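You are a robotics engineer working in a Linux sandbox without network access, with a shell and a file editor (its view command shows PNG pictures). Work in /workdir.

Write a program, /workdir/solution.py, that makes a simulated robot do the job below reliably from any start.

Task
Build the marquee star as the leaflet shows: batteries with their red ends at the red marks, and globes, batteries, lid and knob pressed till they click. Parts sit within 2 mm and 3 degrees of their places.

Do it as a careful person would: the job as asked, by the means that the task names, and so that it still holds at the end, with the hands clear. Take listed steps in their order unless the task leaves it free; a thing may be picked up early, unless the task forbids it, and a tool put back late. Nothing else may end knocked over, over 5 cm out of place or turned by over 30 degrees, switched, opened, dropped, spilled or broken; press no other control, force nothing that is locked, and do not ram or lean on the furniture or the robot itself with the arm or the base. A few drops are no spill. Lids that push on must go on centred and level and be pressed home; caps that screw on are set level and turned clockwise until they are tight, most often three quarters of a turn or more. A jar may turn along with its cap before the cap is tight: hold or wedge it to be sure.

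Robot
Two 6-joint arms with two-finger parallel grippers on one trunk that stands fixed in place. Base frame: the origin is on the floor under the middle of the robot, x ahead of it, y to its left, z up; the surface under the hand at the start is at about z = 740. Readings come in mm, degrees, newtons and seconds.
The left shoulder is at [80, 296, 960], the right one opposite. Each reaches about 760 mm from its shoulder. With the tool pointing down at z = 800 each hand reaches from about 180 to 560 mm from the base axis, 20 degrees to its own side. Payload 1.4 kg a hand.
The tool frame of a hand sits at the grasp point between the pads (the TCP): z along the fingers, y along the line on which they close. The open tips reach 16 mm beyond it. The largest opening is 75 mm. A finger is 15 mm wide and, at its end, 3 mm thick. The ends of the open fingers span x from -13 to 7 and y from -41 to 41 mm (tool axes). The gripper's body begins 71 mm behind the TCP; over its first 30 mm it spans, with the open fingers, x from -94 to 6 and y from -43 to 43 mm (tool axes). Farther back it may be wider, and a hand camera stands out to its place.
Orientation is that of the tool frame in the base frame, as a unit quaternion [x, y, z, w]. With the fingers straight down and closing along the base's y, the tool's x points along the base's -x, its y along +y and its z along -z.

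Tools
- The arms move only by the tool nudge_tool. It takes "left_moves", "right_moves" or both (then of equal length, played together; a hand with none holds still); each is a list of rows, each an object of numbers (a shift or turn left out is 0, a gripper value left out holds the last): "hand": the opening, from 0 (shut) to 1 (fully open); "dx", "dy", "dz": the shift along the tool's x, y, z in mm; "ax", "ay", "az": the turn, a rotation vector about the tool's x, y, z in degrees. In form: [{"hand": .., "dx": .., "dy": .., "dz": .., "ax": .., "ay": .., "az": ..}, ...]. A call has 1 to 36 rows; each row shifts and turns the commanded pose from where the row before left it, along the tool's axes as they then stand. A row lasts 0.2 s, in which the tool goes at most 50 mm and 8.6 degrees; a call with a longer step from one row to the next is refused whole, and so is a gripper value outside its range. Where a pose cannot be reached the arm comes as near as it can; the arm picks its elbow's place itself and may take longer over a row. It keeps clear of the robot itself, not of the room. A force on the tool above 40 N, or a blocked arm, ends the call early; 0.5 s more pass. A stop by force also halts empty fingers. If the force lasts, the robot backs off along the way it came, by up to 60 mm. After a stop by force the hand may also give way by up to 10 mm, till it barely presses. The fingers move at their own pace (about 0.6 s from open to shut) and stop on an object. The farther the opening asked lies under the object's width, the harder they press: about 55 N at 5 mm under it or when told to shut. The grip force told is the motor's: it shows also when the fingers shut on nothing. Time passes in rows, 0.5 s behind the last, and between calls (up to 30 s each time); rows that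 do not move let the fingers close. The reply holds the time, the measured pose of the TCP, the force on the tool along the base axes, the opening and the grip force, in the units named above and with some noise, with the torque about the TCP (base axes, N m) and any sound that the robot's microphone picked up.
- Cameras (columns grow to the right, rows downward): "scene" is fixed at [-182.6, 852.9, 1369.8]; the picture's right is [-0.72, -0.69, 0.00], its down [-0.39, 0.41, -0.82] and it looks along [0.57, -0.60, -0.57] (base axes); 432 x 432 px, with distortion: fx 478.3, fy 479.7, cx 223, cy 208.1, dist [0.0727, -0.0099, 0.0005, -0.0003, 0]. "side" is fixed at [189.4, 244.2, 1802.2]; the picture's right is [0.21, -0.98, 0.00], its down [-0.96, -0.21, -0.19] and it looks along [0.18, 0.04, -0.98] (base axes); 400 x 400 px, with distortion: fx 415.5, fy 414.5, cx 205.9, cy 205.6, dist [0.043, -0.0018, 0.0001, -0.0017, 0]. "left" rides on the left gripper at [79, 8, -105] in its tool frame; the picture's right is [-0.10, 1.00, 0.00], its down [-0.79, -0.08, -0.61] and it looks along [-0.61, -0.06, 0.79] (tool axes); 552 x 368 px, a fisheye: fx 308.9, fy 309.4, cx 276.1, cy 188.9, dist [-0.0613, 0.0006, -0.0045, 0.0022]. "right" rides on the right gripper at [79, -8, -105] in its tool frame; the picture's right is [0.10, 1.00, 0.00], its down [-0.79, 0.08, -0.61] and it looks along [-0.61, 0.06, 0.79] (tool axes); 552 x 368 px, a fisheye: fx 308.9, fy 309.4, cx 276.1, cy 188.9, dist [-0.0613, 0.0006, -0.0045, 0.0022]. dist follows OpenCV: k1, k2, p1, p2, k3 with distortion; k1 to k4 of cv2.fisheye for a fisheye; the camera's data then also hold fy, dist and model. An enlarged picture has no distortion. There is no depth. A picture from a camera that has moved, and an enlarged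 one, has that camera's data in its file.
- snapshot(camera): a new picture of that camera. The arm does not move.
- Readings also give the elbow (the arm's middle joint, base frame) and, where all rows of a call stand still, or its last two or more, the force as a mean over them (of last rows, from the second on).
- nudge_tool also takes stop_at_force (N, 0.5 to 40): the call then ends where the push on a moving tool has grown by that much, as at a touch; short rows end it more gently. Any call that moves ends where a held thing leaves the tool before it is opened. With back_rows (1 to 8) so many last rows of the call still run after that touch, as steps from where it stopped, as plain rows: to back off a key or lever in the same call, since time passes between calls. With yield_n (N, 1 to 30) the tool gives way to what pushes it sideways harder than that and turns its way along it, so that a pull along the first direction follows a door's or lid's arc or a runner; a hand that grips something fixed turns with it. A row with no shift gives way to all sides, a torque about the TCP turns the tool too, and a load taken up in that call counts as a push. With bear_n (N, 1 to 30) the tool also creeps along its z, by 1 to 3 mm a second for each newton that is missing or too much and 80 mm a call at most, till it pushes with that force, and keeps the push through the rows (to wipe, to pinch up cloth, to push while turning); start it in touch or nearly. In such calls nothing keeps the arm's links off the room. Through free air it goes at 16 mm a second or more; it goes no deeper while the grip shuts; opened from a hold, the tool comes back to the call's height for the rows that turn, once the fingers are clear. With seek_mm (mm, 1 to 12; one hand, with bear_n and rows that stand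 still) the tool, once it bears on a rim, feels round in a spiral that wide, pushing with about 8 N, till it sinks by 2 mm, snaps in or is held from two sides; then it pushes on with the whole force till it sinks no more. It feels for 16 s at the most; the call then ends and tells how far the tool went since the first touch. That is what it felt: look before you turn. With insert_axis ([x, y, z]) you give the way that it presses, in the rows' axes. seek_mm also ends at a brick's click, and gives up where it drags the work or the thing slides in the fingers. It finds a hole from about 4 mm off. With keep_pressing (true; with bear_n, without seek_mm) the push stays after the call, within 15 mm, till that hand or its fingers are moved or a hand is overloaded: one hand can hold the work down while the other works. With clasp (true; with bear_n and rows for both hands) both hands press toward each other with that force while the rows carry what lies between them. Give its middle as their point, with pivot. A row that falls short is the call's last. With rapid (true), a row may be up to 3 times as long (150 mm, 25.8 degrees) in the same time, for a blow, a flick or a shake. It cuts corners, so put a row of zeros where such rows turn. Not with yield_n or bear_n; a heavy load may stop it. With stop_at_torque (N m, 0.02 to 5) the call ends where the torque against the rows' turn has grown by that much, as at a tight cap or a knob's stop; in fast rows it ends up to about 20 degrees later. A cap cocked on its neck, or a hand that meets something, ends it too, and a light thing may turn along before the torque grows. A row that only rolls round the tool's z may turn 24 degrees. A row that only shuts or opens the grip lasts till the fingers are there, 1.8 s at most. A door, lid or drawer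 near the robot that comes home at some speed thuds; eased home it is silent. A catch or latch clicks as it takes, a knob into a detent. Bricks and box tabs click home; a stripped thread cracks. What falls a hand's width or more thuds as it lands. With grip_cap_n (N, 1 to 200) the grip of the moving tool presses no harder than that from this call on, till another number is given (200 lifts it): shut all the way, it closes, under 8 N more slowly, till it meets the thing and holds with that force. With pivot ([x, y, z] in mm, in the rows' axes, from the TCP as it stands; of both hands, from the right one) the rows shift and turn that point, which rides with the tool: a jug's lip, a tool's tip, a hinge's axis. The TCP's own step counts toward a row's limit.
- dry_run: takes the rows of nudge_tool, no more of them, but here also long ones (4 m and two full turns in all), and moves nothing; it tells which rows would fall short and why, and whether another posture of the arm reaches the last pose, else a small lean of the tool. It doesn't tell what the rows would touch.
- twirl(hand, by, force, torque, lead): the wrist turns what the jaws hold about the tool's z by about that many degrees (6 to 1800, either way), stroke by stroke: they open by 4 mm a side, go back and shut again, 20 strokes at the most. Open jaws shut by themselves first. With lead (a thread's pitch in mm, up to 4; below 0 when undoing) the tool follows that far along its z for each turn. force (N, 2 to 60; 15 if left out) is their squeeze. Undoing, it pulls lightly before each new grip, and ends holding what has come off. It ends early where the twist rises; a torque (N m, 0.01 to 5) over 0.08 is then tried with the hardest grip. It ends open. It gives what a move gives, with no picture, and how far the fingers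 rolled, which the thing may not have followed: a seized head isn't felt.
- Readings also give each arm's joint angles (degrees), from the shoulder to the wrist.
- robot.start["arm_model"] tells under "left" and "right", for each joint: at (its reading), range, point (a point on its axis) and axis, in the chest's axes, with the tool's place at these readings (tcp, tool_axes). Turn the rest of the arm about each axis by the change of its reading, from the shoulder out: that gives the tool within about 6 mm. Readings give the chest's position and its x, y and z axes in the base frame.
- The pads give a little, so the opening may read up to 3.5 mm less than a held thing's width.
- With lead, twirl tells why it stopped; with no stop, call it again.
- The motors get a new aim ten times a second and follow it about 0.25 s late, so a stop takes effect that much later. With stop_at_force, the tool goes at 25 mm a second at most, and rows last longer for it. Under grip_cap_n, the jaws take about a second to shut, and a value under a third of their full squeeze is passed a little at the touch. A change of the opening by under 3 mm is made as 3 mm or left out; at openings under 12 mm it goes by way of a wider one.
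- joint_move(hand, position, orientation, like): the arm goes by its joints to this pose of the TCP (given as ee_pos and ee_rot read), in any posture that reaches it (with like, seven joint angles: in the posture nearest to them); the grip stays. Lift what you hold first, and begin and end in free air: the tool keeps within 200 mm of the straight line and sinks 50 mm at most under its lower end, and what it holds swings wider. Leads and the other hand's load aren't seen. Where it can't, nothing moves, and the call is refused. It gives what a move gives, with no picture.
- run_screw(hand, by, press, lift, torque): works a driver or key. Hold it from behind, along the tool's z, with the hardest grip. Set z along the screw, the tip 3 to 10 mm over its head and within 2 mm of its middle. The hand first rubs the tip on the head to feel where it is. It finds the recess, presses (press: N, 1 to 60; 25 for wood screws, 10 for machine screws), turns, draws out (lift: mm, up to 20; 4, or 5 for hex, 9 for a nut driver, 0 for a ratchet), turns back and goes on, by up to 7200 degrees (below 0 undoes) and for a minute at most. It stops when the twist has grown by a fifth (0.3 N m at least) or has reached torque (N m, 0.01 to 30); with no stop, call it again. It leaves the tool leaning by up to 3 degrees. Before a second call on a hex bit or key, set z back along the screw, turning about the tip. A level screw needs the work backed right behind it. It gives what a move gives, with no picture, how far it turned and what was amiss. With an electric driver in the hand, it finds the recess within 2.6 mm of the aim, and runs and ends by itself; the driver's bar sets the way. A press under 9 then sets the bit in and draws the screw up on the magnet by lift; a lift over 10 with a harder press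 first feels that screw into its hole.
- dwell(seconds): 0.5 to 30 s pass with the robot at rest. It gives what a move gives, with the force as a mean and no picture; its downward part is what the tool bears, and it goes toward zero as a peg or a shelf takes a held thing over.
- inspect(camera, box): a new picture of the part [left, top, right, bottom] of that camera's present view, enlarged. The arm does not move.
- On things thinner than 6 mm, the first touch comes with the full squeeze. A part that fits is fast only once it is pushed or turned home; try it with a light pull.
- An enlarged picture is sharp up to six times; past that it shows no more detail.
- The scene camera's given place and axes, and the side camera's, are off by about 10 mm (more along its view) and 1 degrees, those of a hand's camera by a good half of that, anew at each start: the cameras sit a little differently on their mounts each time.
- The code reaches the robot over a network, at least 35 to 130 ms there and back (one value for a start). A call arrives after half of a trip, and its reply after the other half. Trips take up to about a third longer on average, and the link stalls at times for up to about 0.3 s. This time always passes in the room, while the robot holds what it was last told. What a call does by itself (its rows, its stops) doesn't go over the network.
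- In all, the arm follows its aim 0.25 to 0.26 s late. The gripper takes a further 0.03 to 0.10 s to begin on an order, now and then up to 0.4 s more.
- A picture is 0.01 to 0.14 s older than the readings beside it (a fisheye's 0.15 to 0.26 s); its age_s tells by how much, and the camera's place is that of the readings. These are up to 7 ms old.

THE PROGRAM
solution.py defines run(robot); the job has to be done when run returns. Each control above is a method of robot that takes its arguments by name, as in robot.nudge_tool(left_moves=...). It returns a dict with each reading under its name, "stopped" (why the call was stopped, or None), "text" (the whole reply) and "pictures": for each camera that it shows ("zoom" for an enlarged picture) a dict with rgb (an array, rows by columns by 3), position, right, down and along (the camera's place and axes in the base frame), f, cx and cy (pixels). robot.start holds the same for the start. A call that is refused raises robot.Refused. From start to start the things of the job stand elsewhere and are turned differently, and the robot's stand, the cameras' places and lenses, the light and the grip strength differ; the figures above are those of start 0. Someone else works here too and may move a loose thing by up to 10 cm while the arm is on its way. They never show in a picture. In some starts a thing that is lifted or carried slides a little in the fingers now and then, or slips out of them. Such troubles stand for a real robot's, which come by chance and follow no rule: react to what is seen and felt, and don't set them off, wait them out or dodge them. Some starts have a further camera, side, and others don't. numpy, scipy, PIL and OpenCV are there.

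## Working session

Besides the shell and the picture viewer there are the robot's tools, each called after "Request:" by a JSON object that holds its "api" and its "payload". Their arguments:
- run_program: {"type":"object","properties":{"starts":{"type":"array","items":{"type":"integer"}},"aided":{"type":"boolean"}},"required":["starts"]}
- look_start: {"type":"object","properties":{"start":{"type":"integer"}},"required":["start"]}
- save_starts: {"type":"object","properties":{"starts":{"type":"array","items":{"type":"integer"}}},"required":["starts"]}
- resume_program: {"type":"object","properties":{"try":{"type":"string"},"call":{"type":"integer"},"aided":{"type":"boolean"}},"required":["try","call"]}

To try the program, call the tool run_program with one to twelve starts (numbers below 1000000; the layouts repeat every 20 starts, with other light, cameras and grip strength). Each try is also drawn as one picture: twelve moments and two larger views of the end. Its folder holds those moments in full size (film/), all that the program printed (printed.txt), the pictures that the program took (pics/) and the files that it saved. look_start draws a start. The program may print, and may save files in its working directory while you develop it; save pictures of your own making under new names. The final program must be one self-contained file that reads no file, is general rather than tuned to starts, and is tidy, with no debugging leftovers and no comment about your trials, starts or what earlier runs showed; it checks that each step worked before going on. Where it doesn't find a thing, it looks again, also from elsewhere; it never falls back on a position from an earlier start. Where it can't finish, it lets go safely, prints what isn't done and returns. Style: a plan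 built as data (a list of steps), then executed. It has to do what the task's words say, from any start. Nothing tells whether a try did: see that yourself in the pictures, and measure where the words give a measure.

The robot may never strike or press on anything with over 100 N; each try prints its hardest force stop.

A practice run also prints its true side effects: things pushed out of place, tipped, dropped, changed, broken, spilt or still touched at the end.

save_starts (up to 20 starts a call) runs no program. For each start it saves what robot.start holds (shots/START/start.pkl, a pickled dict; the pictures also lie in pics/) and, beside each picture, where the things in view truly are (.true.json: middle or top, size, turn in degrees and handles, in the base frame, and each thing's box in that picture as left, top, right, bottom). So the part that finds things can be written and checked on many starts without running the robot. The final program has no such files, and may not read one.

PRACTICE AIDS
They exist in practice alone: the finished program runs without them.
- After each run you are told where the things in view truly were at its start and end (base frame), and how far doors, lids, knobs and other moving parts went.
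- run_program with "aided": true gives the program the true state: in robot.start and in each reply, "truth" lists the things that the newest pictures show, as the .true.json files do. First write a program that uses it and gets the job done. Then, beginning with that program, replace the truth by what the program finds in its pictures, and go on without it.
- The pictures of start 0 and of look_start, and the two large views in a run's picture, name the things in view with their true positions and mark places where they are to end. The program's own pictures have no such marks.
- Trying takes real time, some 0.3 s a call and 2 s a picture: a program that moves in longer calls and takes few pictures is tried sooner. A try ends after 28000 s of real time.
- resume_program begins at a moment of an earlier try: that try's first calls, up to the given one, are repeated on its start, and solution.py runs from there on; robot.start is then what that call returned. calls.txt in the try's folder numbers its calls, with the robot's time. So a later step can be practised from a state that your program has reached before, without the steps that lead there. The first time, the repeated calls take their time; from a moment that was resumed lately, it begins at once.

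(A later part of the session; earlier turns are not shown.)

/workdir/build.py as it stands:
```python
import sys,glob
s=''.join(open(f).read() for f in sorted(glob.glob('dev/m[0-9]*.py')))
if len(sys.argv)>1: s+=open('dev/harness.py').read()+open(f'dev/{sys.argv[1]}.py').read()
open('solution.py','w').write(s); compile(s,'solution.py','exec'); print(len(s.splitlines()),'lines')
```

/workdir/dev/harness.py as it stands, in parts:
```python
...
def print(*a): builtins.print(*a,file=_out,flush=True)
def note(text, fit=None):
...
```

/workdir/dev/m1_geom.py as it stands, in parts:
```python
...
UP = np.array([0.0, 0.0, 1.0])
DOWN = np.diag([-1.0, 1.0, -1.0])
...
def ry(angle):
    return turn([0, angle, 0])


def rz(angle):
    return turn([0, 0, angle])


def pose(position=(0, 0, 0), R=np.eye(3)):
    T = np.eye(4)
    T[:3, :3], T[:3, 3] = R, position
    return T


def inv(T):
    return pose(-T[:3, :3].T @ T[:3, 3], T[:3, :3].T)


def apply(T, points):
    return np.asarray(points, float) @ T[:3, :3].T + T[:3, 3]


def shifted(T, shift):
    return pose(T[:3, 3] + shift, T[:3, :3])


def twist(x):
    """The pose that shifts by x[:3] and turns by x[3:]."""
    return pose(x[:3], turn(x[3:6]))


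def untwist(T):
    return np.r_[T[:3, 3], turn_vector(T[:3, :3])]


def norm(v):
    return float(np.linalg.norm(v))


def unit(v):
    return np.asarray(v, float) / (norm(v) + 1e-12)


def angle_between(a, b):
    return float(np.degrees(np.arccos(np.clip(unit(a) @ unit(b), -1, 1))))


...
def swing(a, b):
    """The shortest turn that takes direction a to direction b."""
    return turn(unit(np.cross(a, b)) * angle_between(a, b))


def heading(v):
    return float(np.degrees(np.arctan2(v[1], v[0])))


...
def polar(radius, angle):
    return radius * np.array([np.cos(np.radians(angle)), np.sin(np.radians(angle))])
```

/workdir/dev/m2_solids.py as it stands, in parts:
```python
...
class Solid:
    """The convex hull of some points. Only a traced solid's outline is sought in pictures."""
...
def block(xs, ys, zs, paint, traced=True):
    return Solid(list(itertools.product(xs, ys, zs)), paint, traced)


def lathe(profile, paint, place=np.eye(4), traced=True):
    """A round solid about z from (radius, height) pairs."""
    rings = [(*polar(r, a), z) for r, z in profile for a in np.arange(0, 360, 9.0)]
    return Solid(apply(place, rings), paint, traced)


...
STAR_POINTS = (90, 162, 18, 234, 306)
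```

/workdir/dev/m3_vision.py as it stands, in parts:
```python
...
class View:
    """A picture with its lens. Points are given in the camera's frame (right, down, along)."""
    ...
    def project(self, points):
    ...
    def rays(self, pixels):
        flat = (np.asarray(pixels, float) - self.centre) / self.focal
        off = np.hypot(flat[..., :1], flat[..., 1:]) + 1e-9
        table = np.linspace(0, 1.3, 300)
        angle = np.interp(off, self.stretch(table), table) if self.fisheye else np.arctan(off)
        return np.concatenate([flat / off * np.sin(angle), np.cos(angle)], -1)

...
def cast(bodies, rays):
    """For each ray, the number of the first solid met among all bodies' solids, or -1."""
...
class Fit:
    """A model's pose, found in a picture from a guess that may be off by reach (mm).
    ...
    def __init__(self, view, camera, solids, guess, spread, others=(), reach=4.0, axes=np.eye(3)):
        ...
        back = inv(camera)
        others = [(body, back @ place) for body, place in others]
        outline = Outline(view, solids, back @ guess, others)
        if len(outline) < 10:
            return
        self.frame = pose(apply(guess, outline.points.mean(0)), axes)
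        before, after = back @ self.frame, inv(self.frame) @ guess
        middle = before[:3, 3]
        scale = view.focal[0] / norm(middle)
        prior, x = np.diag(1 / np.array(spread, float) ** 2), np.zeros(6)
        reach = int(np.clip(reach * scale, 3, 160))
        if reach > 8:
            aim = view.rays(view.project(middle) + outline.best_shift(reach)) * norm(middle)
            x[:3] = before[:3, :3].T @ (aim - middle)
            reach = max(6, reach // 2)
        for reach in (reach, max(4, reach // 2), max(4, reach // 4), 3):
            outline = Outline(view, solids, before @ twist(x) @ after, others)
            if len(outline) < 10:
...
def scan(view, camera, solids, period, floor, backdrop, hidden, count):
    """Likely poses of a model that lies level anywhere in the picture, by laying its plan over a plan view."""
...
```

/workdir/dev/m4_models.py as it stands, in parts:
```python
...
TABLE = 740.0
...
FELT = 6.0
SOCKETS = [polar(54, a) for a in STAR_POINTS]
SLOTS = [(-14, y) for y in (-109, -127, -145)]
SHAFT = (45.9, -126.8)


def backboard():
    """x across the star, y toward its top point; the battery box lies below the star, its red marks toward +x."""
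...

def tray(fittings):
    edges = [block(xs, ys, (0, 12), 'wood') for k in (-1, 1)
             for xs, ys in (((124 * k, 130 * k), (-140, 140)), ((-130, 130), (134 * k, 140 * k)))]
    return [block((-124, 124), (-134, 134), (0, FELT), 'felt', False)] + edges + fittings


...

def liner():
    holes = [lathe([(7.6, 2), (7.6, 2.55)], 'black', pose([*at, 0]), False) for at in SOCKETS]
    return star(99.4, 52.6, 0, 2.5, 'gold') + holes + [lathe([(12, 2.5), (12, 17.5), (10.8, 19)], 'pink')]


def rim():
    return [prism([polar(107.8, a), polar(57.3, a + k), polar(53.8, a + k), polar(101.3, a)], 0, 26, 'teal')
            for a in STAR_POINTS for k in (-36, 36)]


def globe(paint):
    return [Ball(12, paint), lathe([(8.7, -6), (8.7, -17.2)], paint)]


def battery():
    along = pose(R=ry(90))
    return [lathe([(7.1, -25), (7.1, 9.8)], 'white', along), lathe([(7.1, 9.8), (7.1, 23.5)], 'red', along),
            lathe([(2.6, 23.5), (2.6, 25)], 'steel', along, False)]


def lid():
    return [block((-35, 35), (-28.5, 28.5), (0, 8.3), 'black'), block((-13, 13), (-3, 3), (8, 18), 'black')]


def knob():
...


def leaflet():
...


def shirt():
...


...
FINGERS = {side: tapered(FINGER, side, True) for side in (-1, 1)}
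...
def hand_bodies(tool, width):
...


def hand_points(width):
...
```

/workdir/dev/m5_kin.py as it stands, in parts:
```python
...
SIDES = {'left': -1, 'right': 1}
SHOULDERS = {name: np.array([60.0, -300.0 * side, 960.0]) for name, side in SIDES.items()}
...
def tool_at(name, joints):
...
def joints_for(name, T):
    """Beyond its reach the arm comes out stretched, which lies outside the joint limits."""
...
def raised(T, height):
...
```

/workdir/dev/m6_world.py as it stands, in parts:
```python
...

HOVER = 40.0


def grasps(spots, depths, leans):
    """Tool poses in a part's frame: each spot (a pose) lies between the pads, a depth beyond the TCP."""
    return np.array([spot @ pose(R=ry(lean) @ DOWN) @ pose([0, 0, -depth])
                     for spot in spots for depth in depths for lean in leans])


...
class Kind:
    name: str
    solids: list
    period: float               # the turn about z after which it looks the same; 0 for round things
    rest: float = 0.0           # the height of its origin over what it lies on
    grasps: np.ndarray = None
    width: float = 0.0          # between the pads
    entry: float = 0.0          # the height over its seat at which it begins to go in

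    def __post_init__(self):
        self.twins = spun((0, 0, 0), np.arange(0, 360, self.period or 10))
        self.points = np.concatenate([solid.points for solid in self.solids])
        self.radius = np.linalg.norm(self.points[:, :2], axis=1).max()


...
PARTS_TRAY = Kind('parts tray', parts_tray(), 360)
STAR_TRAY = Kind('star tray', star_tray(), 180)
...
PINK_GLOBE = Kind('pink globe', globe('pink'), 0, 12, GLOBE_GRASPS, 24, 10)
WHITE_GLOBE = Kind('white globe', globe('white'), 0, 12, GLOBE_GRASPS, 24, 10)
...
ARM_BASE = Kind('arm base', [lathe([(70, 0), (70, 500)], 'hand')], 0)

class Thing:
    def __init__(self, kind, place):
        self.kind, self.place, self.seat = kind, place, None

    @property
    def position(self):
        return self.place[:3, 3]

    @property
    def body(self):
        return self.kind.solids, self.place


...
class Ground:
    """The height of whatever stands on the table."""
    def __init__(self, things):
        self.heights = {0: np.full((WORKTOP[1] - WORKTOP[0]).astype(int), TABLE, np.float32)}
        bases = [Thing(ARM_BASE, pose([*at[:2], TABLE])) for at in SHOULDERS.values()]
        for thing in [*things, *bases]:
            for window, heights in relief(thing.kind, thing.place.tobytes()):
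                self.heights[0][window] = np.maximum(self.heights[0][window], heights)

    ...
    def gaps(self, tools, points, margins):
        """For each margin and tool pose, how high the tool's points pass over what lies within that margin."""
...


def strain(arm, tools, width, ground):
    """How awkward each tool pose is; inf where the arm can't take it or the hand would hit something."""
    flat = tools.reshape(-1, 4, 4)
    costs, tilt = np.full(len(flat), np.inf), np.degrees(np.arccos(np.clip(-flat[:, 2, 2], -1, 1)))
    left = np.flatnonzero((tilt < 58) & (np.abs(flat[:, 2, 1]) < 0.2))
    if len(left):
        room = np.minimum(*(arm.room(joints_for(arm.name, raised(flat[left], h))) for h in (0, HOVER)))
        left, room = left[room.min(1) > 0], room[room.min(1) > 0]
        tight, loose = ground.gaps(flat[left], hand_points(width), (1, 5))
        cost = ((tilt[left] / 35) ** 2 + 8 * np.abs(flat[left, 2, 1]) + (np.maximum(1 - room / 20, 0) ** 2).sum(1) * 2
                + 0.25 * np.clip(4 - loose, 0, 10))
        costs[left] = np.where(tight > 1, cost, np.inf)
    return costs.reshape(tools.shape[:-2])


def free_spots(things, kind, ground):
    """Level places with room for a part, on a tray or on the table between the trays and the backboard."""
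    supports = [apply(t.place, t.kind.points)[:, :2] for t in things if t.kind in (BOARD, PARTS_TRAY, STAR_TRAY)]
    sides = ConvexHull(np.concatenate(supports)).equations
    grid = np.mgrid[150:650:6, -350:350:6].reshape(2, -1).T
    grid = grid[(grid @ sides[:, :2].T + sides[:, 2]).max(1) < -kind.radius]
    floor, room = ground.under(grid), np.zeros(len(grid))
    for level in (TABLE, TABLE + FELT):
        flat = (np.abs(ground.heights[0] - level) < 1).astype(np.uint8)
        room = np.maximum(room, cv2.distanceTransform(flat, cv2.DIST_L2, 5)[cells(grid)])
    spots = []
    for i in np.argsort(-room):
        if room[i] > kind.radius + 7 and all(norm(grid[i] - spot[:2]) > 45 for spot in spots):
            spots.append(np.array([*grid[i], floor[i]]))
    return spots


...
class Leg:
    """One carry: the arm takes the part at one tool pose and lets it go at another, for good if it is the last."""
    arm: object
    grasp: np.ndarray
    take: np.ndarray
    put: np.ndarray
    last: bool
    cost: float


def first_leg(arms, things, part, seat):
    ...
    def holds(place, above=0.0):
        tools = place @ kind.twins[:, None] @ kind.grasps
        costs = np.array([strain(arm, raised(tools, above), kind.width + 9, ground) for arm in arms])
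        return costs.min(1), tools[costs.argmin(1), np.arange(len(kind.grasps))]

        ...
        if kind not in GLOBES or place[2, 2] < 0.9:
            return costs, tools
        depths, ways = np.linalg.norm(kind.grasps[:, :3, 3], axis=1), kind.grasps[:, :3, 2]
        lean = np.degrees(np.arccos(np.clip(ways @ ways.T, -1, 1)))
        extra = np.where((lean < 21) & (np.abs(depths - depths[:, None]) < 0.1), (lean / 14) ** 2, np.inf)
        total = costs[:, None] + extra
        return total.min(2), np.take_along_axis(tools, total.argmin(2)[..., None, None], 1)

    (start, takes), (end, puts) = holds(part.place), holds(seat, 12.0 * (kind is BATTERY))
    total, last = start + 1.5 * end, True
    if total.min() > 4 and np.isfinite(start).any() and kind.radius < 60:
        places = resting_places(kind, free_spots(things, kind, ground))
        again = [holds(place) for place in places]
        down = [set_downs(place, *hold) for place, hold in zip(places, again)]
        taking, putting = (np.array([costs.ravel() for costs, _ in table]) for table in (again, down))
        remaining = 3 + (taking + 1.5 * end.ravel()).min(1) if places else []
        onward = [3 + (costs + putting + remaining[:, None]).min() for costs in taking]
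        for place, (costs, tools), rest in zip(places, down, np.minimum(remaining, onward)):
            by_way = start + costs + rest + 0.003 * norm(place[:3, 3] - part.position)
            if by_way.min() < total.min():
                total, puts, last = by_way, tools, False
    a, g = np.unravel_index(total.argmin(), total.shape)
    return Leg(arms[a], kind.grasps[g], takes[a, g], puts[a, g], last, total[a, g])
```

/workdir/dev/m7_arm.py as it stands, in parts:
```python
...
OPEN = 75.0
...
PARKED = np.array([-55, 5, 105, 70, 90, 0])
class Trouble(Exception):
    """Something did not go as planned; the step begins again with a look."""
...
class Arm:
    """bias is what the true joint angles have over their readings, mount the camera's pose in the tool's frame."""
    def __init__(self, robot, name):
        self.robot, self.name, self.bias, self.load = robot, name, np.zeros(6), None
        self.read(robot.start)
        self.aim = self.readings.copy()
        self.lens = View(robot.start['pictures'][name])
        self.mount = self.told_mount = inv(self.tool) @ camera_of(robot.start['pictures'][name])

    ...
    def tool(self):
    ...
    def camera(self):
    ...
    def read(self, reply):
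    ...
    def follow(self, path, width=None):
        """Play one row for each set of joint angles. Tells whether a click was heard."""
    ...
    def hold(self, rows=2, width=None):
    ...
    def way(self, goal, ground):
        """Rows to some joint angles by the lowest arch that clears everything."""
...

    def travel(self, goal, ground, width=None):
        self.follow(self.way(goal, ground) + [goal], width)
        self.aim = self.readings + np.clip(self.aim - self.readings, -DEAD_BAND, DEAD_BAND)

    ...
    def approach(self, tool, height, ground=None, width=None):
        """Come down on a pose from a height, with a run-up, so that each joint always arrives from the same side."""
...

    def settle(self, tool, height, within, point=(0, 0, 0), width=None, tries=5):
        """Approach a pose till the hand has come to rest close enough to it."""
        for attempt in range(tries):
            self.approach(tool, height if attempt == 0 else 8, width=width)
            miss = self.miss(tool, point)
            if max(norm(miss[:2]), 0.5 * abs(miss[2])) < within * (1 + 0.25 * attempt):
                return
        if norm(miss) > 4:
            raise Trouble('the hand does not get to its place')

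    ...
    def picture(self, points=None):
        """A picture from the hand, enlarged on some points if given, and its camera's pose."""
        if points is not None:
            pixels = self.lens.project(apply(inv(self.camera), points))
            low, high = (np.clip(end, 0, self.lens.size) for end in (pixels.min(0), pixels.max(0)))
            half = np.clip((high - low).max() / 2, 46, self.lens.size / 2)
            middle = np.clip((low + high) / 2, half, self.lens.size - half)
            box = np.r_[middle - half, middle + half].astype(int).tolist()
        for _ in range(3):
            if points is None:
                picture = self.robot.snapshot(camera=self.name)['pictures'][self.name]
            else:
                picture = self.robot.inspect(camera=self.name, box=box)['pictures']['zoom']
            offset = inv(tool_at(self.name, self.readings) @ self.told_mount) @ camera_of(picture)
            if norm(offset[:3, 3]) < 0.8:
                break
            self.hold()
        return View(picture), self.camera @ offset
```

```bash
cd /workdir; cut -c1-300 runs/011_start5/out.txt; cat > t.py <<'E'
exec(open('off.py').read())
for w,z,y,yaw,lean,x,hit in pickle.load(open('runs/011_start5/body.pkl','rb')):
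    if not hit: continue
    P=apply(pose([x,y,z],rz(yaw)@ry(lean)@DOWN),hand_points(w)); s=''
    for top in (860,900,930):
        Q=P[P[:,2]<top]; s+=f' {Q[np.argmin(Q[:,0])].round()}' if len(Q) else ' -'
    if z==768: print(w,z,y,yaw,lean,x,s)
E
python3 t.py
```

```text
w 16 z 768 y -40 ['170', '207', '-', '188', '193', '202', '262']
w 16 z 768 y 60 ['167', '207', '-', '188', '193', '201', '258']
w 16 z 768 y 150 ['167', '206', '-', '188', '192', '201', '258']
w 16 z 768 y 240 ['195', '205', '205', '188', '192', '<209', '-']
w 16 z 768 y 330 ['199', '205', '202', '188', '188', '<216', '-']
w 16 z 768 y 420 ['167', '<237', '202', '188', '180', '-', '-']
w 16 z 820 y -40 ['170', '188', '-', '185', '185', '192', '223']
w 16 z 820 y 60 ['167', '188', '-', '184', '184', '191', '223']
w 16 z 820 y 150 ['167', '188', '-', '184', '184', '191', '223']
w 16 z 820 y 240 ['209', '188', '188', '184', '181', '191', '-']
w 16 z 820 y 330 ['214', '188', '188', '181', '195', '<216', '-']
w 16 z 820 y 420 ['167', '<237', '188', '181', '180', '-', '-']
w 16 z 870 y -40 ['170', '174', '-', '174', '174', '174', '174']
w 16 z 870 y 60 ['167', '174', '-', '174', '174', '174', '174']
w 16 z 870 y 150 ['167', '174', '-', '174', '174', '174', '174']
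w 16 z 870 y 240 ['202', '174', '<188', '184', '174', '<195', '-']
w 16 z 870 y 330 ['213', '<188', '173', '173', '188', '<216', '-']
w 16 z 870 y 420 ['167', '<237', '172', '173', '172', '-', '-']
w 75 z 768 y -40 ['170', '228', '-', '209', '209', '228', '275']
w 75 z 768 y 60 ['170', '227', '-', '209', '209', '227', '272']
w 75 z 768 y 150 ['167', '227', '-', '209', '209', '227', '272']
w 75 z 768 y 240 ['195', '223', '223', '209', '208', '223', '-']
w 75 z 768 y 330 ['199', '223', '223', '209', '207', '223', '-']
w 75 z 768 y 420 ['167', '<237', '223', '209', '180', '-', '-']
real 81.01404762268066 cpu 1.099443695
16 768 -40 0 0 170.0  [162. -85. 844.] [ 61. -64. 885.] [ 61. -64. 885.]
16 768 -40 -90 0 207.0  [ 162. -134.  844.] [ 162. -134.  868.] [ 162. -134.  868.]
16 768 -40 -45 0 188.0  [151. -66. 844.] [ 94.  20. 885.] [ 94.  20. 885.]
16 768 -40 45 0 193.0  [156. -14. 844.] [  99. -100.  885.] [  99. -100.  885.]
16 768 -40 -90 -25 202.0  [ 157. -103.  855.] [157. -83. 898.] [157. -83. 898.]
16 768 -40 -150 0 262.0  [158. -48. 844.] [158. -48. 868.] [158. -48. 868.]
16 768 60 0 0 167.0  [159.  15. 844.] [ 58.  36. 885.] [ 58.  36. 885.]
16 768 60 -90 0 207.0  [162. -34. 844.] [162. -34. 868.] [162. -34. 868.]
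16 768 60 -45 0 188.0  [151.  34. 844.] [ 94. 120. 885.] [ 94. 120. 885.]
16 768 60 45 0 193.0  [156.  86. 844.] [ 99.  -0. 885.] [ 99.  -0. 885.]
16 768 60 -90 -25 201.0  [156.  -3. 855.] [156.  17. 898.] [156.  17. 898.]
16 768 60 -150 0 258.0  [154.  52. 844.] [154.  52. 868.] [154.  52. 868.]
16 768 150 0 0 167.0  [159. 105. 844.] [ 58. 126. 885.] [ 58. 126. 885.]
16 768 150 -90 0 206.0  [161.  56. 844.] [161.  56. 868.] [161.  56. 868.]
16 768 150 -45 0 188.0  [151. 124. 844.] [ 94. 210. 885.] [ 94. 210. 885.]
16 768 150 45 0 192.0  [155. 176. 844.] [ 98.  90. 885.] [ 98.  90. 885.]
16 768 150 -90 -25 201.0  [156.  87. 855.] [156. 107. 898.] [156. 107. 898.]
16 768 150 -150 0 258.0  [154. 142. 844.] [154. 142. 868.] [154. 142. 868.]
16 768 240 0 0 195.0  [187. 195. 844.] [ 86. 216. 885.] [ 86. 216. 885.]
16 768 240 -90 0 205.0  [160. 146. 844.] [160. 146. 868.] [160. 146. 868.]
16 768 240 90 0 205.0  [160. 334. 844.] [160. 334. 868.] [160. 334. 868.]
16 768 240 -45 0 188.0  [151. 214. 844.] [ 94. 300. 885.] [ 94. 300. 885.]
16 768 240 45 0 192.0  [155. 266. 844.] [ 98. 180. 885.] [ 98. 180. 885.]
16 768 330 0 0 199.0  [191. 285. 844.] [ 90. 306. 885.] [ 90. 306. 885.]
16 768 330 -90 0 205.0  [160. 236. 844.] [160. 236. 868.] [160. 236. 868.]
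16 768 330 90 0 202.0  [157. 424. 844.] [157. 424. 868.] [157. 424. 868.]
16 768 330 -45 0 188.0  [151. 304. 844.] [ 94. 390. 885.] [ 94. 390. 885.]
16 768 330 45 0 188.0  [151. 356. 844.] [ 94. 270. 885.] [ 94. 270. 885.]
16 768 420 0 0 167.0  [159. 375. 844.] [ 58. 396. 885.] [ 58. 396. 885.]
16 768 420 90 0 202.0  [157. 514. 844.] [157. 514. 868.] [157. 514. 868.]
16 768 420 -45 0 188.0  [151. 394. 844.] [ 94. 480. 885.] [ 94. 480. 885.]
16 768 420 45 0 180.0  [143. 446. 844.] [ 86. 360. 885.] [ 86. 360. 885.]
75 768 -40 0 0 170.0  [162. -85. 844.] [ 61. -64. 885.] [ 61. -64. 885.]
75 768 -40 -90 0 228.0  [ 166. -134.  812.] [ 166. -134.  812.] [ 166. -134.  812.]
75 768 -40 -45 0 209.0  [160. -80. 812.] [115.  20. 885.] [115.  20. 885.]
75 768 -40 45 0 209.0  [160.  -0. 812.] [ 115. -100.  885.] [ 115. -100.  885.]
75 768 -40 -90 -25 228.0  [ 166. -107.  848.] [ 166. -107.  848.] [ 166. -107.  848.]
75 768 -40 -150 0 275.0  [162. -33. 812.] [162. -33. 812.] [162. -33. 812.]
75 768 60 0 0 170.0  [162.  15. 844.] [ 61.  36. 885.] [ 61.  36. 885.]
75 768 60 -90 0 227.0  [164. -34. 812.] [164. -34. 812.] [164. -34. 812.]
75 768 60 -45 0 209.0  [160.  20. 812.] [115. 120. 885.] [115. 120. 885.]
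75 768 60 45 0 209.0  [160. 100. 812.] [115.  -0. 885.] [115.  -0. 885.]
75 768 60 -90 -25 227.0  [164.  -7. 848.] [164.  -7. 848.] [164.  -7. 848.]
75 768 60 -150 0 272.0  [159.  67. 812.] [159.  67. 812.] [159.  67. 812.]
75 768 150 0 0 167.0  [159. 105. 844.] [ 58. 126. 885.] [ 58. 126. 885.]
75 768 150 -90 0 227.0  [164.  56. 812.] [164.  56. 812.] [164.  56. 812.]
75 768 150 -45 0 209.0  [160. 110. 812.] [115. 210. 885.] [115. 210. 885.]
75 768 150 45 0 209.0  [160. 190. 812.] [115.  90. 885.] [115.  90. 885.]
75 768 150 -90 -25 227.0  [164.  83. 848.] [164.  83. 848.] [164.  83. 848.]
75 768 150 -150 0 272.0  [159. 157. 812.] [159. 157. 812.] [159. 157. 812.]
75 768 240 0 0 195.0  [187. 195. 844.] [ 86. 216. 885.] [ 86. 216. 885.]
75 768 240 -90 0 223.0  [160. 146. 812.] [160. 146. 812.] [160. 146. 812.]
75 768 240 90 0 223.0  [160. 334. 812.] [160. 334. 812.] [160. 334. 812.]
75 768 240 -45 0 209.0  [160. 200. 812.] [115. 300. 885.] [115. 300. 885.]
75 768 240 45 0 208.0  [159. 280. 812.] [114. 180. 885.] [114. 180. 885.]
75 768 240 -90 -25 223.0  [160. 173. 848.] [160. 173. 848.] [160. 173. 848.]
75 768 330 0 0 199.0  [191. 285. 844.] [ 90. 306. 885.] [ 90. 306. 885.]
75 768 330 -90 0 223.0  [160. 236. 812.] [160. 236. 812.] [160. 236. 812.]
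75 768 330 90 0 223.0  [160. 424. 812.] [160. 424. 812.] [160. 424. 812.]
75 768 330 -45 0 209.0  [160. 290. 812.] [115. 390. 885.] [115. 390. 885.]
75 768 330 45 0 207.0  [158. 370. 812.] [113. 270. 885.] [113. 270. 885.]
75 768 330 -90 -25 223.0  [160. 263. 848.] [160. 263. 848.] [160. 263. 848.]
75 768 420 0 0 167.0  [159. 375. 844.] [ 58. 396. 885.] [ 58. 396. 885.]
75 768 420 90 0 223.0  [160. 514. 812.] [160. 514. 812.] [160. 514. 812.]
75 768 420 -45 0 209.0  [160. 380. 812.] [115. 480. 885.] [115. 480. 885.]
75 768 420 45 0 180.0  [131. 460. 812.] [ 86. 360. 885.] [ 86. 360. 885.]
```

```bash
cd /workdir; python3 - <<'E'
import re
def sub(f,a,b,n=1):
    s=open(f).read(); assert a in s,(f,a); open(f,'w').write(s.replace(a,b) if n==0 else s.replace(a,b,n))
f='dev/m3_vision.py'
sub(f,"        scale = view.focal[0] / norm(middle)\n","        across = view.project(middle + swing(UP, middle).T[:2]) - view.project(middle)\n        scale = np.sqrt(abs(np.linalg.det(across)))\n")
f='dev/m4_models.py'
s=open(f).read()
i=s.index('def tray(fittings):'); j=s.index('def liner():')
s=s[:i]+'''def tray():
    edges = [block(xs, ys, (0, 12), 'wood') for k in (-1, 1)
             for xs, ys in (((124 * k, 130 * k), (-140, 140)), ((-130, 130), (134 * k, 140 * k)))]
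    return [block((-124, 124), (-134, 134), (0, FELT), 'felt', False)] + edges


def holders():
    """The pegs for the globes and the cradles for the batteries, in their tray's frame."""
    pegs = [lathe([(4.5, FELT), (4.5, 11)], 'felt', pose([x, y, 0]))
            for x, y in ((-70, 95), (0, 95), (70, 95), (-35, 40), (35, 40))]
    return pegs + [block((x + dx - 3, x + dx + 3), (y + 7.5 * k, y + 11.5 * k), (FELT, 18), 'wood')
                   for x, y in CRADLES for dx in (-14, 14) for k in (-1, 1)]


'''+s[j:]
s=s.replace("SHAFT = (45.9, -126.8)","SHAFT = (45.9, -126.8)\nCRADLES = [(-60, y) for y in (-99, -55, -11)]")
s=s.replace("lathe([(12, 2.5), (12, 17.5), (10.8, 19)], 'pink')","lathe([(10, 2.5), (10, 17.5), (8.8, 19)], 'pink')")
open(f,'w').write(s)

f='dev/m6_world.py'
s=open(f).read()
i=s.index('def grasps('); j=s.index('class Thing:')
s=s[:i]+'''def grasps(width, spots, depths, leans=range(-36, 37, 6)):
    """Tool poses in a part's frame: each spot (a pose) lies between the pads, a depth beyond the TCP."""
    return [(width, spot @ pose(R=ry(lean) @ DOWN) @ pose([0, 0, -depth]))
            for spot in spots for depth in depths for lean in leans]


def spun(at, angles):
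    return np.array([pose(at, rz(angle)) for angle in angles])


def wall_spots():
    notch = polar(55.5, 54)
    walls = [unit(polar(104.5, 54 + k) - notch) for k in (-36, 36)]
    return [spot for wall in walls for along in (20, 28)
            for spot in spun([*(notch + along * wall), 20], heading(wall) + np.array([0, 180]))]


class Kind:
    """period is the turn about z after which it looks the same, 0 for round things; rest the height of its origin
    over what it lies on; entry the height over its seat at which it begins to go in."""

    def __init__(self, name, solids, period=360, rest=0.0, entry=0.0, holds=()):
        self.name, self.solids, self.period, self.rest, self.entry = name, solids, period, rest, entry
        self.widths, self.grasps = (np.array([hold[k] for hold in holds]) for k in (0, 1))
        self.twins = spun((0, 0, 0), np.arange(0, 360, period or 10))
        self.points = np.concatenate([solid.points for solid in solids])
        self.radius = np.linalg.norm(self.points[:, :2], axis=1).max()
        self.small = self.radius < 60


BOARD = Kind('backboard', backboard())
TRAY = Kind('tray', tray(), 180)
HOLDERS = Kind('holders', holders())
LEAFLET = Kind('leaflet', leaflet())
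SHIRT = Kind('shirt', shirt(), 180)
FAR_HALF = Kind('far half', [Solid([(x, y, z) for x, z in ((470, 0), (850, 0), (600, 270), (850, 270))
                                    for y in (-300, 650)], 'white')])
LINER = Kind('liner', liner(), 72, entry=13, holds=grasps(20, spun((0, 0, 12), range(0, 72, 12)), [11]))
RIM = Kind('rim', rim(), 72, entry=9.5, holds=grasps(3.6, wall_spots(), [10]))
GLOBES = PINK_GLOBE, WHITE_GLOBE = [
    Kind(f'{paint} globe', globe(paint), 0, 12, 10, grasps(24, [np.eye(4)], [9, 12], range(-120, 121, 5)))
    for paint in ('pink', 'white')]
BATTERY = Kind('battery', battery(), 360, 7.1, 8.5,
               grasps(50, spun((0, 0, 0), (90, 270)), [12]) + grasps(14.2, spun((0, 0, 0), (0, 180)), [12.5]))
LID = Kind('lid', lid(), 180, entry=6,
           holds=grasps(6, spun((0, 0, 15), [0]), [12, 14]) + grasps(26, spun((0, 0, 15), [90]), [12, 14]))
KNOB = Kind('knob', knob(), 0, entry=13, holds=grasps(18, spun((0, 0, 10), [0]), [10, 13]))
SUPPORTS = (BOARD, TRAY)


'''+s[j:]
s=s.replace("""        bases = [Thing(ARM_BASE, pose([*at[:2], TABLE])) for at in SHOULDERS.values()]
        for thing in [*things, *bases]:""","        for thing in things:")
i=s.index('def strain('); j=s.index('def free_spots')
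s=s[:i]+'''def body_gap(tools, points):
    """How far the tool's points stay from the robot's own stand and shoulders."""
    x, y, z = np.moveaxis(points @ tools[:, :3, :3].transpose(0, 2, 1) + tools[:, None, :3, 3], -1, 0)
    return np.minimum(np.maximum(x - 161, z - 860), np.hypot(x - 60, np.abs(y) - 300) - 44).min(1)


def strain(arm, tools, width, ground):
    """How awkward each tool pose is; inf where the arm can't take it or the hand would hit something."""
    flat, points = tools.reshape(-1, 4, 4), hand_points(width)
    costs, tilt = np.full(len(flat), np.inf), np.degrees(np.arccos(np.clip(-flat[:, 2, 2], -1, 1)))
    left = np.flatnonzero((tilt < 52) & (np.abs(flat[:, 2, 1]) < 0.2))
    if len(left):
        joints = joints_for(arm.name, flat[left])
        room = np.minimum(arm.room(joints), arm.room(joints_for(arm.name, raised(flat[left], HOVER + 12))))
        left, joints, room = (a[room.min(1) > 0] for a in (left, joints, room))
    if len(left):
        tight, loose = ground.gaps(flat[left], points, (1, 5))
        wide, = ground.gaps(flat[left], points[points[:, 2] < -25], (8,))
        own = np.minimum(body_gap(tool_at(arm.name, joints - arm.bias), points[::3]), body_gap(flat[left], points[::3]) + 7)
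        cost = ((tilt[left] / 35) ** 2 + 8 * np.abs(flat[left, 2, 1]) + 2 * (np.maximum(1 - room / 20, 0) ** 2).sum(1)
                + 0.25 * np.clip(4 - loose, 0, 10) + 0.15 * np.clip(8 - wide, 0, 15) + 0.15 * np.maximum(15 - own, 0))
        costs[left] = np.where((tight > 1) & (own > 0), cost, np.inf)
    return costs.reshape(tools.shape[:-2])


'''+s[j:]
s=s.replace("if t.kind in (BOARD, PARTS_TRAY, STAR_TRAY)]","if t.kind in SUPPORTS]")
s=s.replace("""        costs = np.array([strain(arm, raised(tools, above), kind.width + 9, ground) for arm in arms])
""","""        costs = np.zeros((len(arms), *tools.shape[:2]))
        for (a, arm), width in itertools.product(enumerate(arms), set(kind.widths)):
            alike = kind.widths == width
            costs[a][:, alike] = strain(arm, raised(tools[:, alike], above), width + SLACK, ground)
""")
s=s.replace("HOVER = 40.0\n","HOVER = 40.0\nSLACK = 9.0         # how much wider than a part the fingers open\n")
s=s.replace("and kind.radius < 60:","and kind.small:").replace("    grasp: np.ndarray\n","    width: float\n    grasp: np.ndarray\n").replace("Leg(arms[a], kind.grasps[g]","Leg(arms[a], kind.widths[g], kind.grasps[g]")
s=s.replace("holds(seat, 12.0 * (kind is BATTERY))","holds(seat, 7.0 * (kind is BATTERY))")
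open(f,'w').write(s)

f='dev/m7_arm.py'
s=open(f).read()
i=s.index('        if points is not None:\n            pixels')
s=s[:i]+'''        if points is None:
            return View(self.robot.snapshot(camera=self.name)['pictures'][self.name]), self.camera
        pixels = self.lens.project(apply(inv(self.camera), points))
        low, high = (np.clip(end, 0, self.lens.size) for end in (pixels.min(0), pixels.max(0)))
        half = np.clip((high - low).max() / 2, 46, self.lens.size / 2)
        middle = np.clip((low + high) / 2, half, self.lens.size - half)
        box = np.r_[middle - half, middle + half].astype(int).tolist()
        return View(self.robot.inspect(camera=self.name, box=box)['pictures']['zoom']), self.camera


'''
s=s.replace("self.bias, self.load = robot, name, np.zeros(6), None","self.bias, self.load = robot, name, np.zeros(6), None\n        self.sightings, self.fingertips = [], []")
s=s.replace("""    def settle(self, tool, height, within, point=(0, 0, 0), width=None, tries=5):""","""    def settle(self, tool, height, within, point=(0, 0, 0), width=None, again=8, tries=5):""").replace("height if attempt == 0 else 8","height if attempt == 0 else again")
s=s.replace("""    def travel(self, goal, ground, width=None):
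        self.follow(self.way(goal, ground) + [goal], width)""","""    def travel(self, goal, ground, width=None):
        self.follow(self.way(goal, ground) + [goal] * 3, width)""")
open(f,'w').write(s)
E
cat > dev/m8_look.py <<'E'
# ----------------------------------------------------------------------------
# Finding the things, and learning how the arms err
# ----------------------------------------------------------------------------

STOCK = {BOARD: 1, LEAFLET: 1, TRAY: 2, LINER: 1, RIM: 1, BATTERY: 3, LID: 1, PINK_GLOBE: 2, WHITE_GLOBE: 3, KNOB: 1,
         SHIRT: 1}
SEARCH_GRID = np.mgrid[150:700:30, -570:810:30, TABLE:TABLE + 1].reshape(3, -1).T
TIPS = np.array([[0, -OPEN / 2, 14], [0, OPEN / 2, 14]])
BOARD_MARKS = np.array([(*at, 10) for at in (*SOCKETS, *SLOTS, SHAFT, *(polar(100, a) for a in STAR_POINTS))])
ARM_SPREAD = np.array([0.7, 0.7, 1.0, 3.0, 1.5, 2.5, 5, 5, 7, 0.6, 0.6, 0.6])


def around(points, margin):
    return np.concatenate([points + margin * step for step in np.r_[np.eye(3), -np.eye(3)]])


def hand_mask(arm):
    """Where the open hand hides the view of its own camera."""
    columns, rows = arm.lens.size // 4
    pixels = np.mgrid[:rows, :columns].reshape(2, -1).T[:, ::-1] * 4 + 1.5
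    hit = cast(hand_bodies(inv(arm.mount), OPEN), arm.lens.rays(pixels)).reshape(rows, columns) >= 0
    return cv2.resize(cv2.dilate(hit.astype(np.uint8), np.ones((5, 5))), arm.lens.size) > 0


def lookouts(arm, ground):
    """Joint angles at which the hand is high and free."""
    tools = np.array([pose([*SHOULDERS[arm.name][:2] + polar(reach, bearing), z], rz(bearing + yaw) @ ry(lean) @ DOWN)
                      for reach in (230, 300, 380, 450) for bearing in range(-60, 61, 20) for z in (850, 940)
                      for yaw in (-90, -45, 0, 45, 90) for lean in (15, -10, -35, -60)])
    joints, points = joints_for(arm.name, tools), hand_points(OPEN)[::3]
    lowest = (tools[:, 2, :3] @ points.T).min(1) + tools[:, 2, 3]
    return joints[(arm.room(joints).min(1) > 5) & (ground.gaps(tools, points, (25,))[0] > 25)
                  & (body_gap(tools, points) > 25) & (lowest > TABLE + 80)]


def sights(arm, joints, points):
    """How well each point is seen from each set of joint angles, from 0 to 1."""
    cameras = tool_at(arm.name, joints) @ arm.mount
    lines = points - cameras[:, None, :3, 3]
    local, distance = lines @ cameras[:, :3, :3], np.linalg.norm(lines, axis=2)
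    pixels = arm.lens.project(local)
    seen = arm.lens.holds(pixels, 15)
    seen[seen] = ~hand_mask(arm)[tuple(pixels[seen].astype(int).T[::-1])]
    steep, central = -lines[..., 2] / distance, local[..., 2] / distance
    return seen * np.minimum(280 / distance, 1) ** 2 * np.clip(3 * steep - 1.3, 0, 1) * np.clip(3 * central - 1.5, 0, 1)


def calibrate(arms, board):
    """Fit the arms' biases and mounts, and the backboard's place, to what the cameras saw. Gives that place."""
    def errors(x):
        return [(arm, own[:6], arm.told_mount @ twist(own[6:])) for arm, own in zip(arms, x[3:].reshape(2, 12))]

    def misses(x):
        middle, parts = pose([0, -40, 0]), [x[3:] / np.tile(ARM_SPREAD, 2)]
        back = inv(board @ pose([*x[:2], 0], rz(x[2])) @ middle)
        for arm, bias, mount in errors(x):
            parts += [untwist(back @ tool_at(arm.name, readings + bias) @ mount @ seen @ middle)
                      / [0.8, 0.8, 0.8, 0.3, 0.3, 0.2] for readings, seen in arm.sightings]
            parts += [(apply(mount, seen) - TIPS).ravel() / 0.4 for seen in arm.fingertips]
        return np.concatenate(parts)

    result = least_squares(misses, least_squares(misses, np.zeros(27)).x, loss='soft_l1', f_scale=2.0)
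    for arm, bias, mount in errors(result.x):
        arm.bias, arm.mount = bias, mount
    note(f'calibration {result.x[3:15]} {result.x[15:]} rms {np.sqrt(np.mean(result.fun ** 2)):.2f}')
    return board @ pose([*result.x[:2], 0], rz(result.x[2]))


def lying(centre, tilt, bearing):
    return pose(centre, rz(bearing) @ ry(tilt))


def levelled(place, height):
    return pose([*place[:2, 3], height], rz(heading(place[:3, 0])))


class Bench:
    """The two arms and what they have found."""

    def __init__(self, robot):
        self.arms, self.things, self.cleared = [Arm(robot, name) for name in SIDES], [], False

    def found(self, *kinds):
        return [thing for thing in self.things if thing.kind in kinds]

    def missing(self, kinds):
        return [kind for kind in kinds if len(self.found(kind)) < STOCK[kind]]

    @property
    def board(self):
        return self.found(BOARD)[0]

    def ground(self):
        """Till the leaflet has been looked for, the far half of the table counts as taken."""
        held = [arm.load[0] for arm in self.arms if arm.load]
        things = [thing for thing in self.things if thing not in held]
        return Ground(things if self.cleared else things + [Thing(FAR_HALF, pose([0, 0, TABLE]))])

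    def use(self, arm):
        """Only one arm works at a time; the other waits at its own side."""
        for other in self.arms:
            if other is not arm and np.abs(other.joints - PARKED).max() > 8:
                other.travel(PARKED, self.ground(), OPEN)
        return arm

    def fit(self, arm, shot, solids, guess, spread, reach, but=None, axes=np.eye(3)):
        others = [t.body for t in self.things if t is not but] + hand_bodies(arm.tool, arm.width)
        fit = Fit(*shot, solids, guess, spread, others, reach, axes)
        if 0.3 < fit.share < 0.8:
            again = Fit(*shot, solids, fit.place, spread, others, reach / 2, axes)
            fit = again if again.support > fit.support else fit
        return fit

    def fit_globe(self, arm, shot, kind, guess, reach, but):
        """First the ball, then the way its neck points."""
        ball = self.fit(arm, shot, kind.solids[:1], guess, [reach, reach, 3, 1, 1, 1], reach, but)
        if ball.share < 0.35:
            return ball
        centre = ball.place[:3, 3]
        guesses = [pose(centre)] + [lying(centre, tilt, bearing) for tilt, step in ((90, 20), (125, 40), (55, 60))
                                    for bearing in range(0, 360, step)]
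        fits = [self.fit(arm, shot, kind.solids, guess, [1, 1, 2, 8, 8, 15], 1.5, but) for guess in guesses]
        tilts = np.array([angle_between(fit.place[:3, 2], UP) for fit in fits])
        best = np.argmax([fit.support for fit in fits] - 0.25 * np.minimum(np.minimum(tilts, np.abs(tilts - 90)), 30))
        fit, upright = fits[best], tilts[best] < 15
        fit.place = pose(fit.place[:3, 3]) if upright else lying(fit.place[:3, 3], tilts[best], heading(fit.place[:3, 2]))
        return fit

    def rested(self, kind, place, camera):
        """A place moved along the line of sight to the height at which such a thing would lie there."""
        floor = TABLE + FELT * any((np.abs(apply(inv(t.place), place[:3, 3])[:2]) < 130).all() for t in self.found(TRAY))
        height = floor + kind.rest + {LINER: 23, BATTERY: 5, PINK_GLOBE: 1.5, WHITE_GLOBE: 1.5}.get(kind, 0)
        line = place[:3, 3] - camera[:3, 3]
        return shifted(place, line * (height - place[2, 3]) / line[2])

    def fit_resting(self, arm, shot, kind, guess, reach, but=None):
        if kind in GLOBES:
            return self.fit_globe(arm, shot, kind, guess, reach, but)
        height, tilt = {LINER: (4, 4), BATTERY: (4, 2), LEAFLET: (1, 1), SHIRT: (5, 1)}.get(kind, (2, 1))
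        return self.fit(arm, shot, kind.solids, guess, [reach, reach, height, tilt, tilt, 10], reach, but)

    def candidates(self, arm, shot, kind):
        """Places in a whole picture at which a thing of this kind may lie."""
        if kind is LEAFLET:
            return [self.board.place @ pose([0, y, 0], rz(yaw)) for y in range(130, 260, 25) for yaw in (-8, 0, 8)]
        on_table = kind in (*SUPPORTS, SHIRT)
        floor = TABLE if on_table else TABLE + FELT + kind.rest + {LINER: 23, BATTERY: 5}.get(kind, 0)
        return [place for backdrop in (['table'] if on_table else ['felt', 'table']) for _, place in
                scan(*shot, kind.solids[:1] if kind in GLOBES else kind.solids, kind.period, floor, backdrop,
                     hand_mask(arm), 14 if kind.small else 4)]

    def taken(self, kind, place, camera):
        """Whether something known already accounts for what is seen at a place."""
        if not kind.small:
            rivals = self.found(kind, *SUPPORTS) if kind in (*SUPPORTS, SHIRT) else self.found(kind)
            return any(norm(t.position - place[:3, 3]) < 170 for t in rivals)
        rivals = [t for t in self.things if t.kind.small or t.kind in (LEAFLET, SHIRT)]
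        bodies = [(t.kind.solids, shifted(t.place, -camera[:3, 3])) for t in rivals]
        marks = [apply(t.place, [0, 0, 10]) for t in self.found(LINER)] + list(apply(self.board.place, BOARD_MARKS[:9]))
        middle = apply(place, [0, 0, 0 if kind.rest else 8])
        return (cast(bodies, unit(middle - camera[:3, 3])[None])[0] >= 0
                or min(norm((mark - middle)[:2]) for mark in marks) < 11)

    def examine(self, arm, wanted):
        """Take a picture, and check on an enlarged one whatever looks like a thing that is still missing."""
        shot = arm.picture()
        for kind in self.missing(wanted):
            reach, solids = np.clip(kind.radius / 5, 5, 22), kind.solids[:1] if kind in GLOBES else kind.solids
            height = 12 if kind is BOARD and not arm.sightings else 3
            fits = [self.fit(arm, shot, solids, place, [reach, reach, height, height / 4, height / 4, 10], reach)
                    for place in self.candidates(arm, shot, kind) if not self.taken(kind, place, shot[1])]
            tried = []
            for rough in sorted(fits, key=lambda fit: -fit.support):
                at = rough.place[:3, 3]
                if (rough.share > 0.5 and rough.length > 2 * kind.radius and len(tried) < 3 and self.missing([kind])
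                        and all(norm(at - other) > 10 for other in tried) and not self.taken(kind, rough.place, shot[1])
                        and not self.confirm(arm, kind, rough.place)):
                    tried.append(at)

    def confirm(self, arm, kind, place):
        shot = arm.picture(around(apply(place, kind.points[kind.points[:, 2] < 100]), 14))
        if kind not in (*SUPPORTS, LEAFLET):
            place = self.rested(kind, place, shot[1])
        guesses = place @ spun((0, 0, 0), (0, 90) if kind is TRAY else [0])
        fit = max((self.fit_resting(arm, shot, kind, guess, np.clip(kind.radius / 10, 4, 14)) for guess in guesses),
                  key=lambda fit: fit.support)
        good = fit.share > (0.55 if kind is SHIRT else 0.7) and fit.length > {LEAFLET: 1.2, TRAY: 4.5}.get(kind, 3) * kind.radius
        note(f'confirm {kind.name} {good} share {fit.share:.2f} length {fit.length:.0f} at {fit.place[:3, 3]}', fit=fit)
        if good:
            self.things.append(Thing(kind, levelled(fit.place, TABLE) if kind in (*SUPPORTS, LEAFLET) else fit.place))
        return good

    def search(self, wanted, middle, spread, looks):
        """Look from wherever the most is left to see round a middle, till all that is wanted is found."""
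        weights = np.exp(-0.5 * (((SEARCH_GRID[:, :2] - middle) / spread) ** 2).sum(1))
        visited = []
        while self.missing(wanted) and len(visited) < looks:
            options, ground = [], self.ground()
            for arm in self.arms:
                joints = lookouts(arm, ground)
                seen = sights(arm, joints, SEARCH_GRID)
                worth = seen @ weights / (1 + np.abs(joints - arm.joints).max(1) / 500)
                for earlier in (at for who, at in visited if who is arm):
                    worth *= 1 - 0.8 * np.exp(-np.abs(joints - earlier).max(1) / 30)
                options.append((worth.max(), arm, joints[worth.argmax()], seen[worth.argmax()]))
            _, arm, joints, seen = max(options, key=lambda option: option[0])
            self.use(arm).travel(joints, ground, OPEN)
            note(f'look from {arm.name} {arm.tool[:3, 3]} for {[k.name for k in self.missing(wanted)]}')
            self.examine(arm, wanted)
            weights *= 1 - 0.85 * seen
            visited.append((arm, joints))

    def learn(self, arm):
        """Look at the backboard and the fingertips from several sides to learn where the hand truly is."""
        joints = lookouts(arm, self.ground())
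        seen = sights(arm, joints, apply(self.board.place, BOARD_MARKS)).mean(1)
        joints, apart = joints[seen > 0.5 * seen.max()], 1e3 * seen[seen > 0.5 * seen.max()] / seen.max()
        for _ in range(11):
            goal = joints[apart.argmax()]
            apart = np.minimum(apart, np.linalg.norm((joints - goal) * [1, 1, 1, 1, 1, 0.5], axis=1))
            self.use(arm).approach(tool_at(arm.name, goal), 9, self.ground(), OPEN)
            doubt = (30, 16, 10)[min(len(arm.sightings), 2)]
            shot = arm.picture(around(apply(self.board.place, BOARD_MARKS), doubt + 10))
            fit = max((self.fit(arm, shot, BOARD.solids, shifted(self.board.place, step), [30, 30, 30, 4, 4, 4], doubt,
                                self.board) for step in around(np.zeros((1, 3)), doubt / 3)), key=lambda f: f.support)
            note(f'board from {arm.name}: share {fit.share:.2f} length {fit.length:.0f} off {untwist(inv(self.board.place) @ fit.place)}', fit=fit)
            if fit.share < 0.7 or fit.length < 450:
                continue
            arm.sightings.append((arm.readings, inv(arm.camera) @ fit.place))
            if len(arm.sightings) > 1 and len(arm.fingertips) < 2:
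                arm.fingertips += self.fingertips(arm)
            self.board.place = calibrate(self.arms, self.board.place)
            if len(arm.sightings) >= 6 and arm.fingertips:
                return
        raise Trouble(f'the {arm.name} camera gets no clear view of the backboard and the fingertips')

    def fingertips(self, arm):
        """Where the open fingertips are in the camera's frame; nothing if they don't stand out."""
        solids = [Solid(s.points + [0, side * arm.width / 2, 0], s.paint, s.traced)
                  for side in (-1, 1) for s in FINGERS[side]]
        shot, others = arm.picture(around(apply(arm.tool, TIPS), 16)), [t.body for t in self.things]
        fit = max((Fit(*shot, solids, arm.tool @ pose(step), [8, 8, 8, 1, 1, 2], others, 10, arm.tool[:3, :3])
                   for step in around(np.zeros((1, 3)), 4)), key=lambda f: f.support)
        note(f'fingertips share {fit.share:.2f} length {fit.length:.0f} {untwist(inv(arm.tool) @ fit.place)}', fit=fit)
        return [apply(inv(arm.camera) @ fit.place, TIPS)] if fit.share > 0.8 else []

    def survey(self):
        for arm in self.arms:
            if self.missing([BOARD]):
                self.examine(arm, [BOARD])
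        self.search([BOARD], (400, 150), (200, 250), 8)
        if self.missing([BOARD]):
            raise Trouble('the backboard is not in sight')
        for arm in self.arms:
            self.learn(arm)
        self.search([LEAFLET], apply(self.board.place, [0, 190, 0])[:2], (40, 170), 5)
        self.cleared = True
        for y, wanted in ((290, [TRAY, LINER, RIM]), (-290, [TRAY, BATTERY, LID, *GLOBES, KNOB])):
            self.search(wanted[1:], self.board.position[:2] + [20, y], (110, 110), 2)
        self.search([kind for kind in STOCK if kind not in (SHIRT, LEAFLET)], self.board.position[:2], (250, 400), 8)


E
python3 - <<'E'
s=open('/workdir/dev/m8_look.py').read()
i=s.index("        for y, wanted in ((290")
s=s[:i]+'''        wanted = [kind for kind in STOCK if kind not in (SHIRT, LEAFLET)]
        self.search(wanted, self.board.position[:2] + [30, -40], (170, 420), 10)
        self.furnish()

    def furnish(self):
        """The holders lie in the tray that has the batteries; a shirt matters only near a part off the trays."""
        batteries = np.array([thing.position[:2] for thing in self.found(BATTERY)]).reshape(-1, 1, 2)
        for place in (tray.place @ twin for tray in self.found(TRAY) for twin in TRAY.twins):
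            cradles = apply(place, [(*at, 0) for at in CRADLES])[:, :2]
            if (np.linalg.norm(batteries - cradles, axis=2) < 10).sum() >= 2:
                self.things.append(Thing(HOLDERS, place))
        for part in self.found(*GLOBES, BATTERY, LID, KNOB):
            if min((norm(part.position - tray.position) for tray in self.found(TRAY)), default=0) > 140:
                self.search([SHIRT], part.position[:2], (120, 120), 1)


'''
open('/workdir/dev/m8_look.py','w').write(s)
E
python3 build.py x1
```

```text
1300 lines
```

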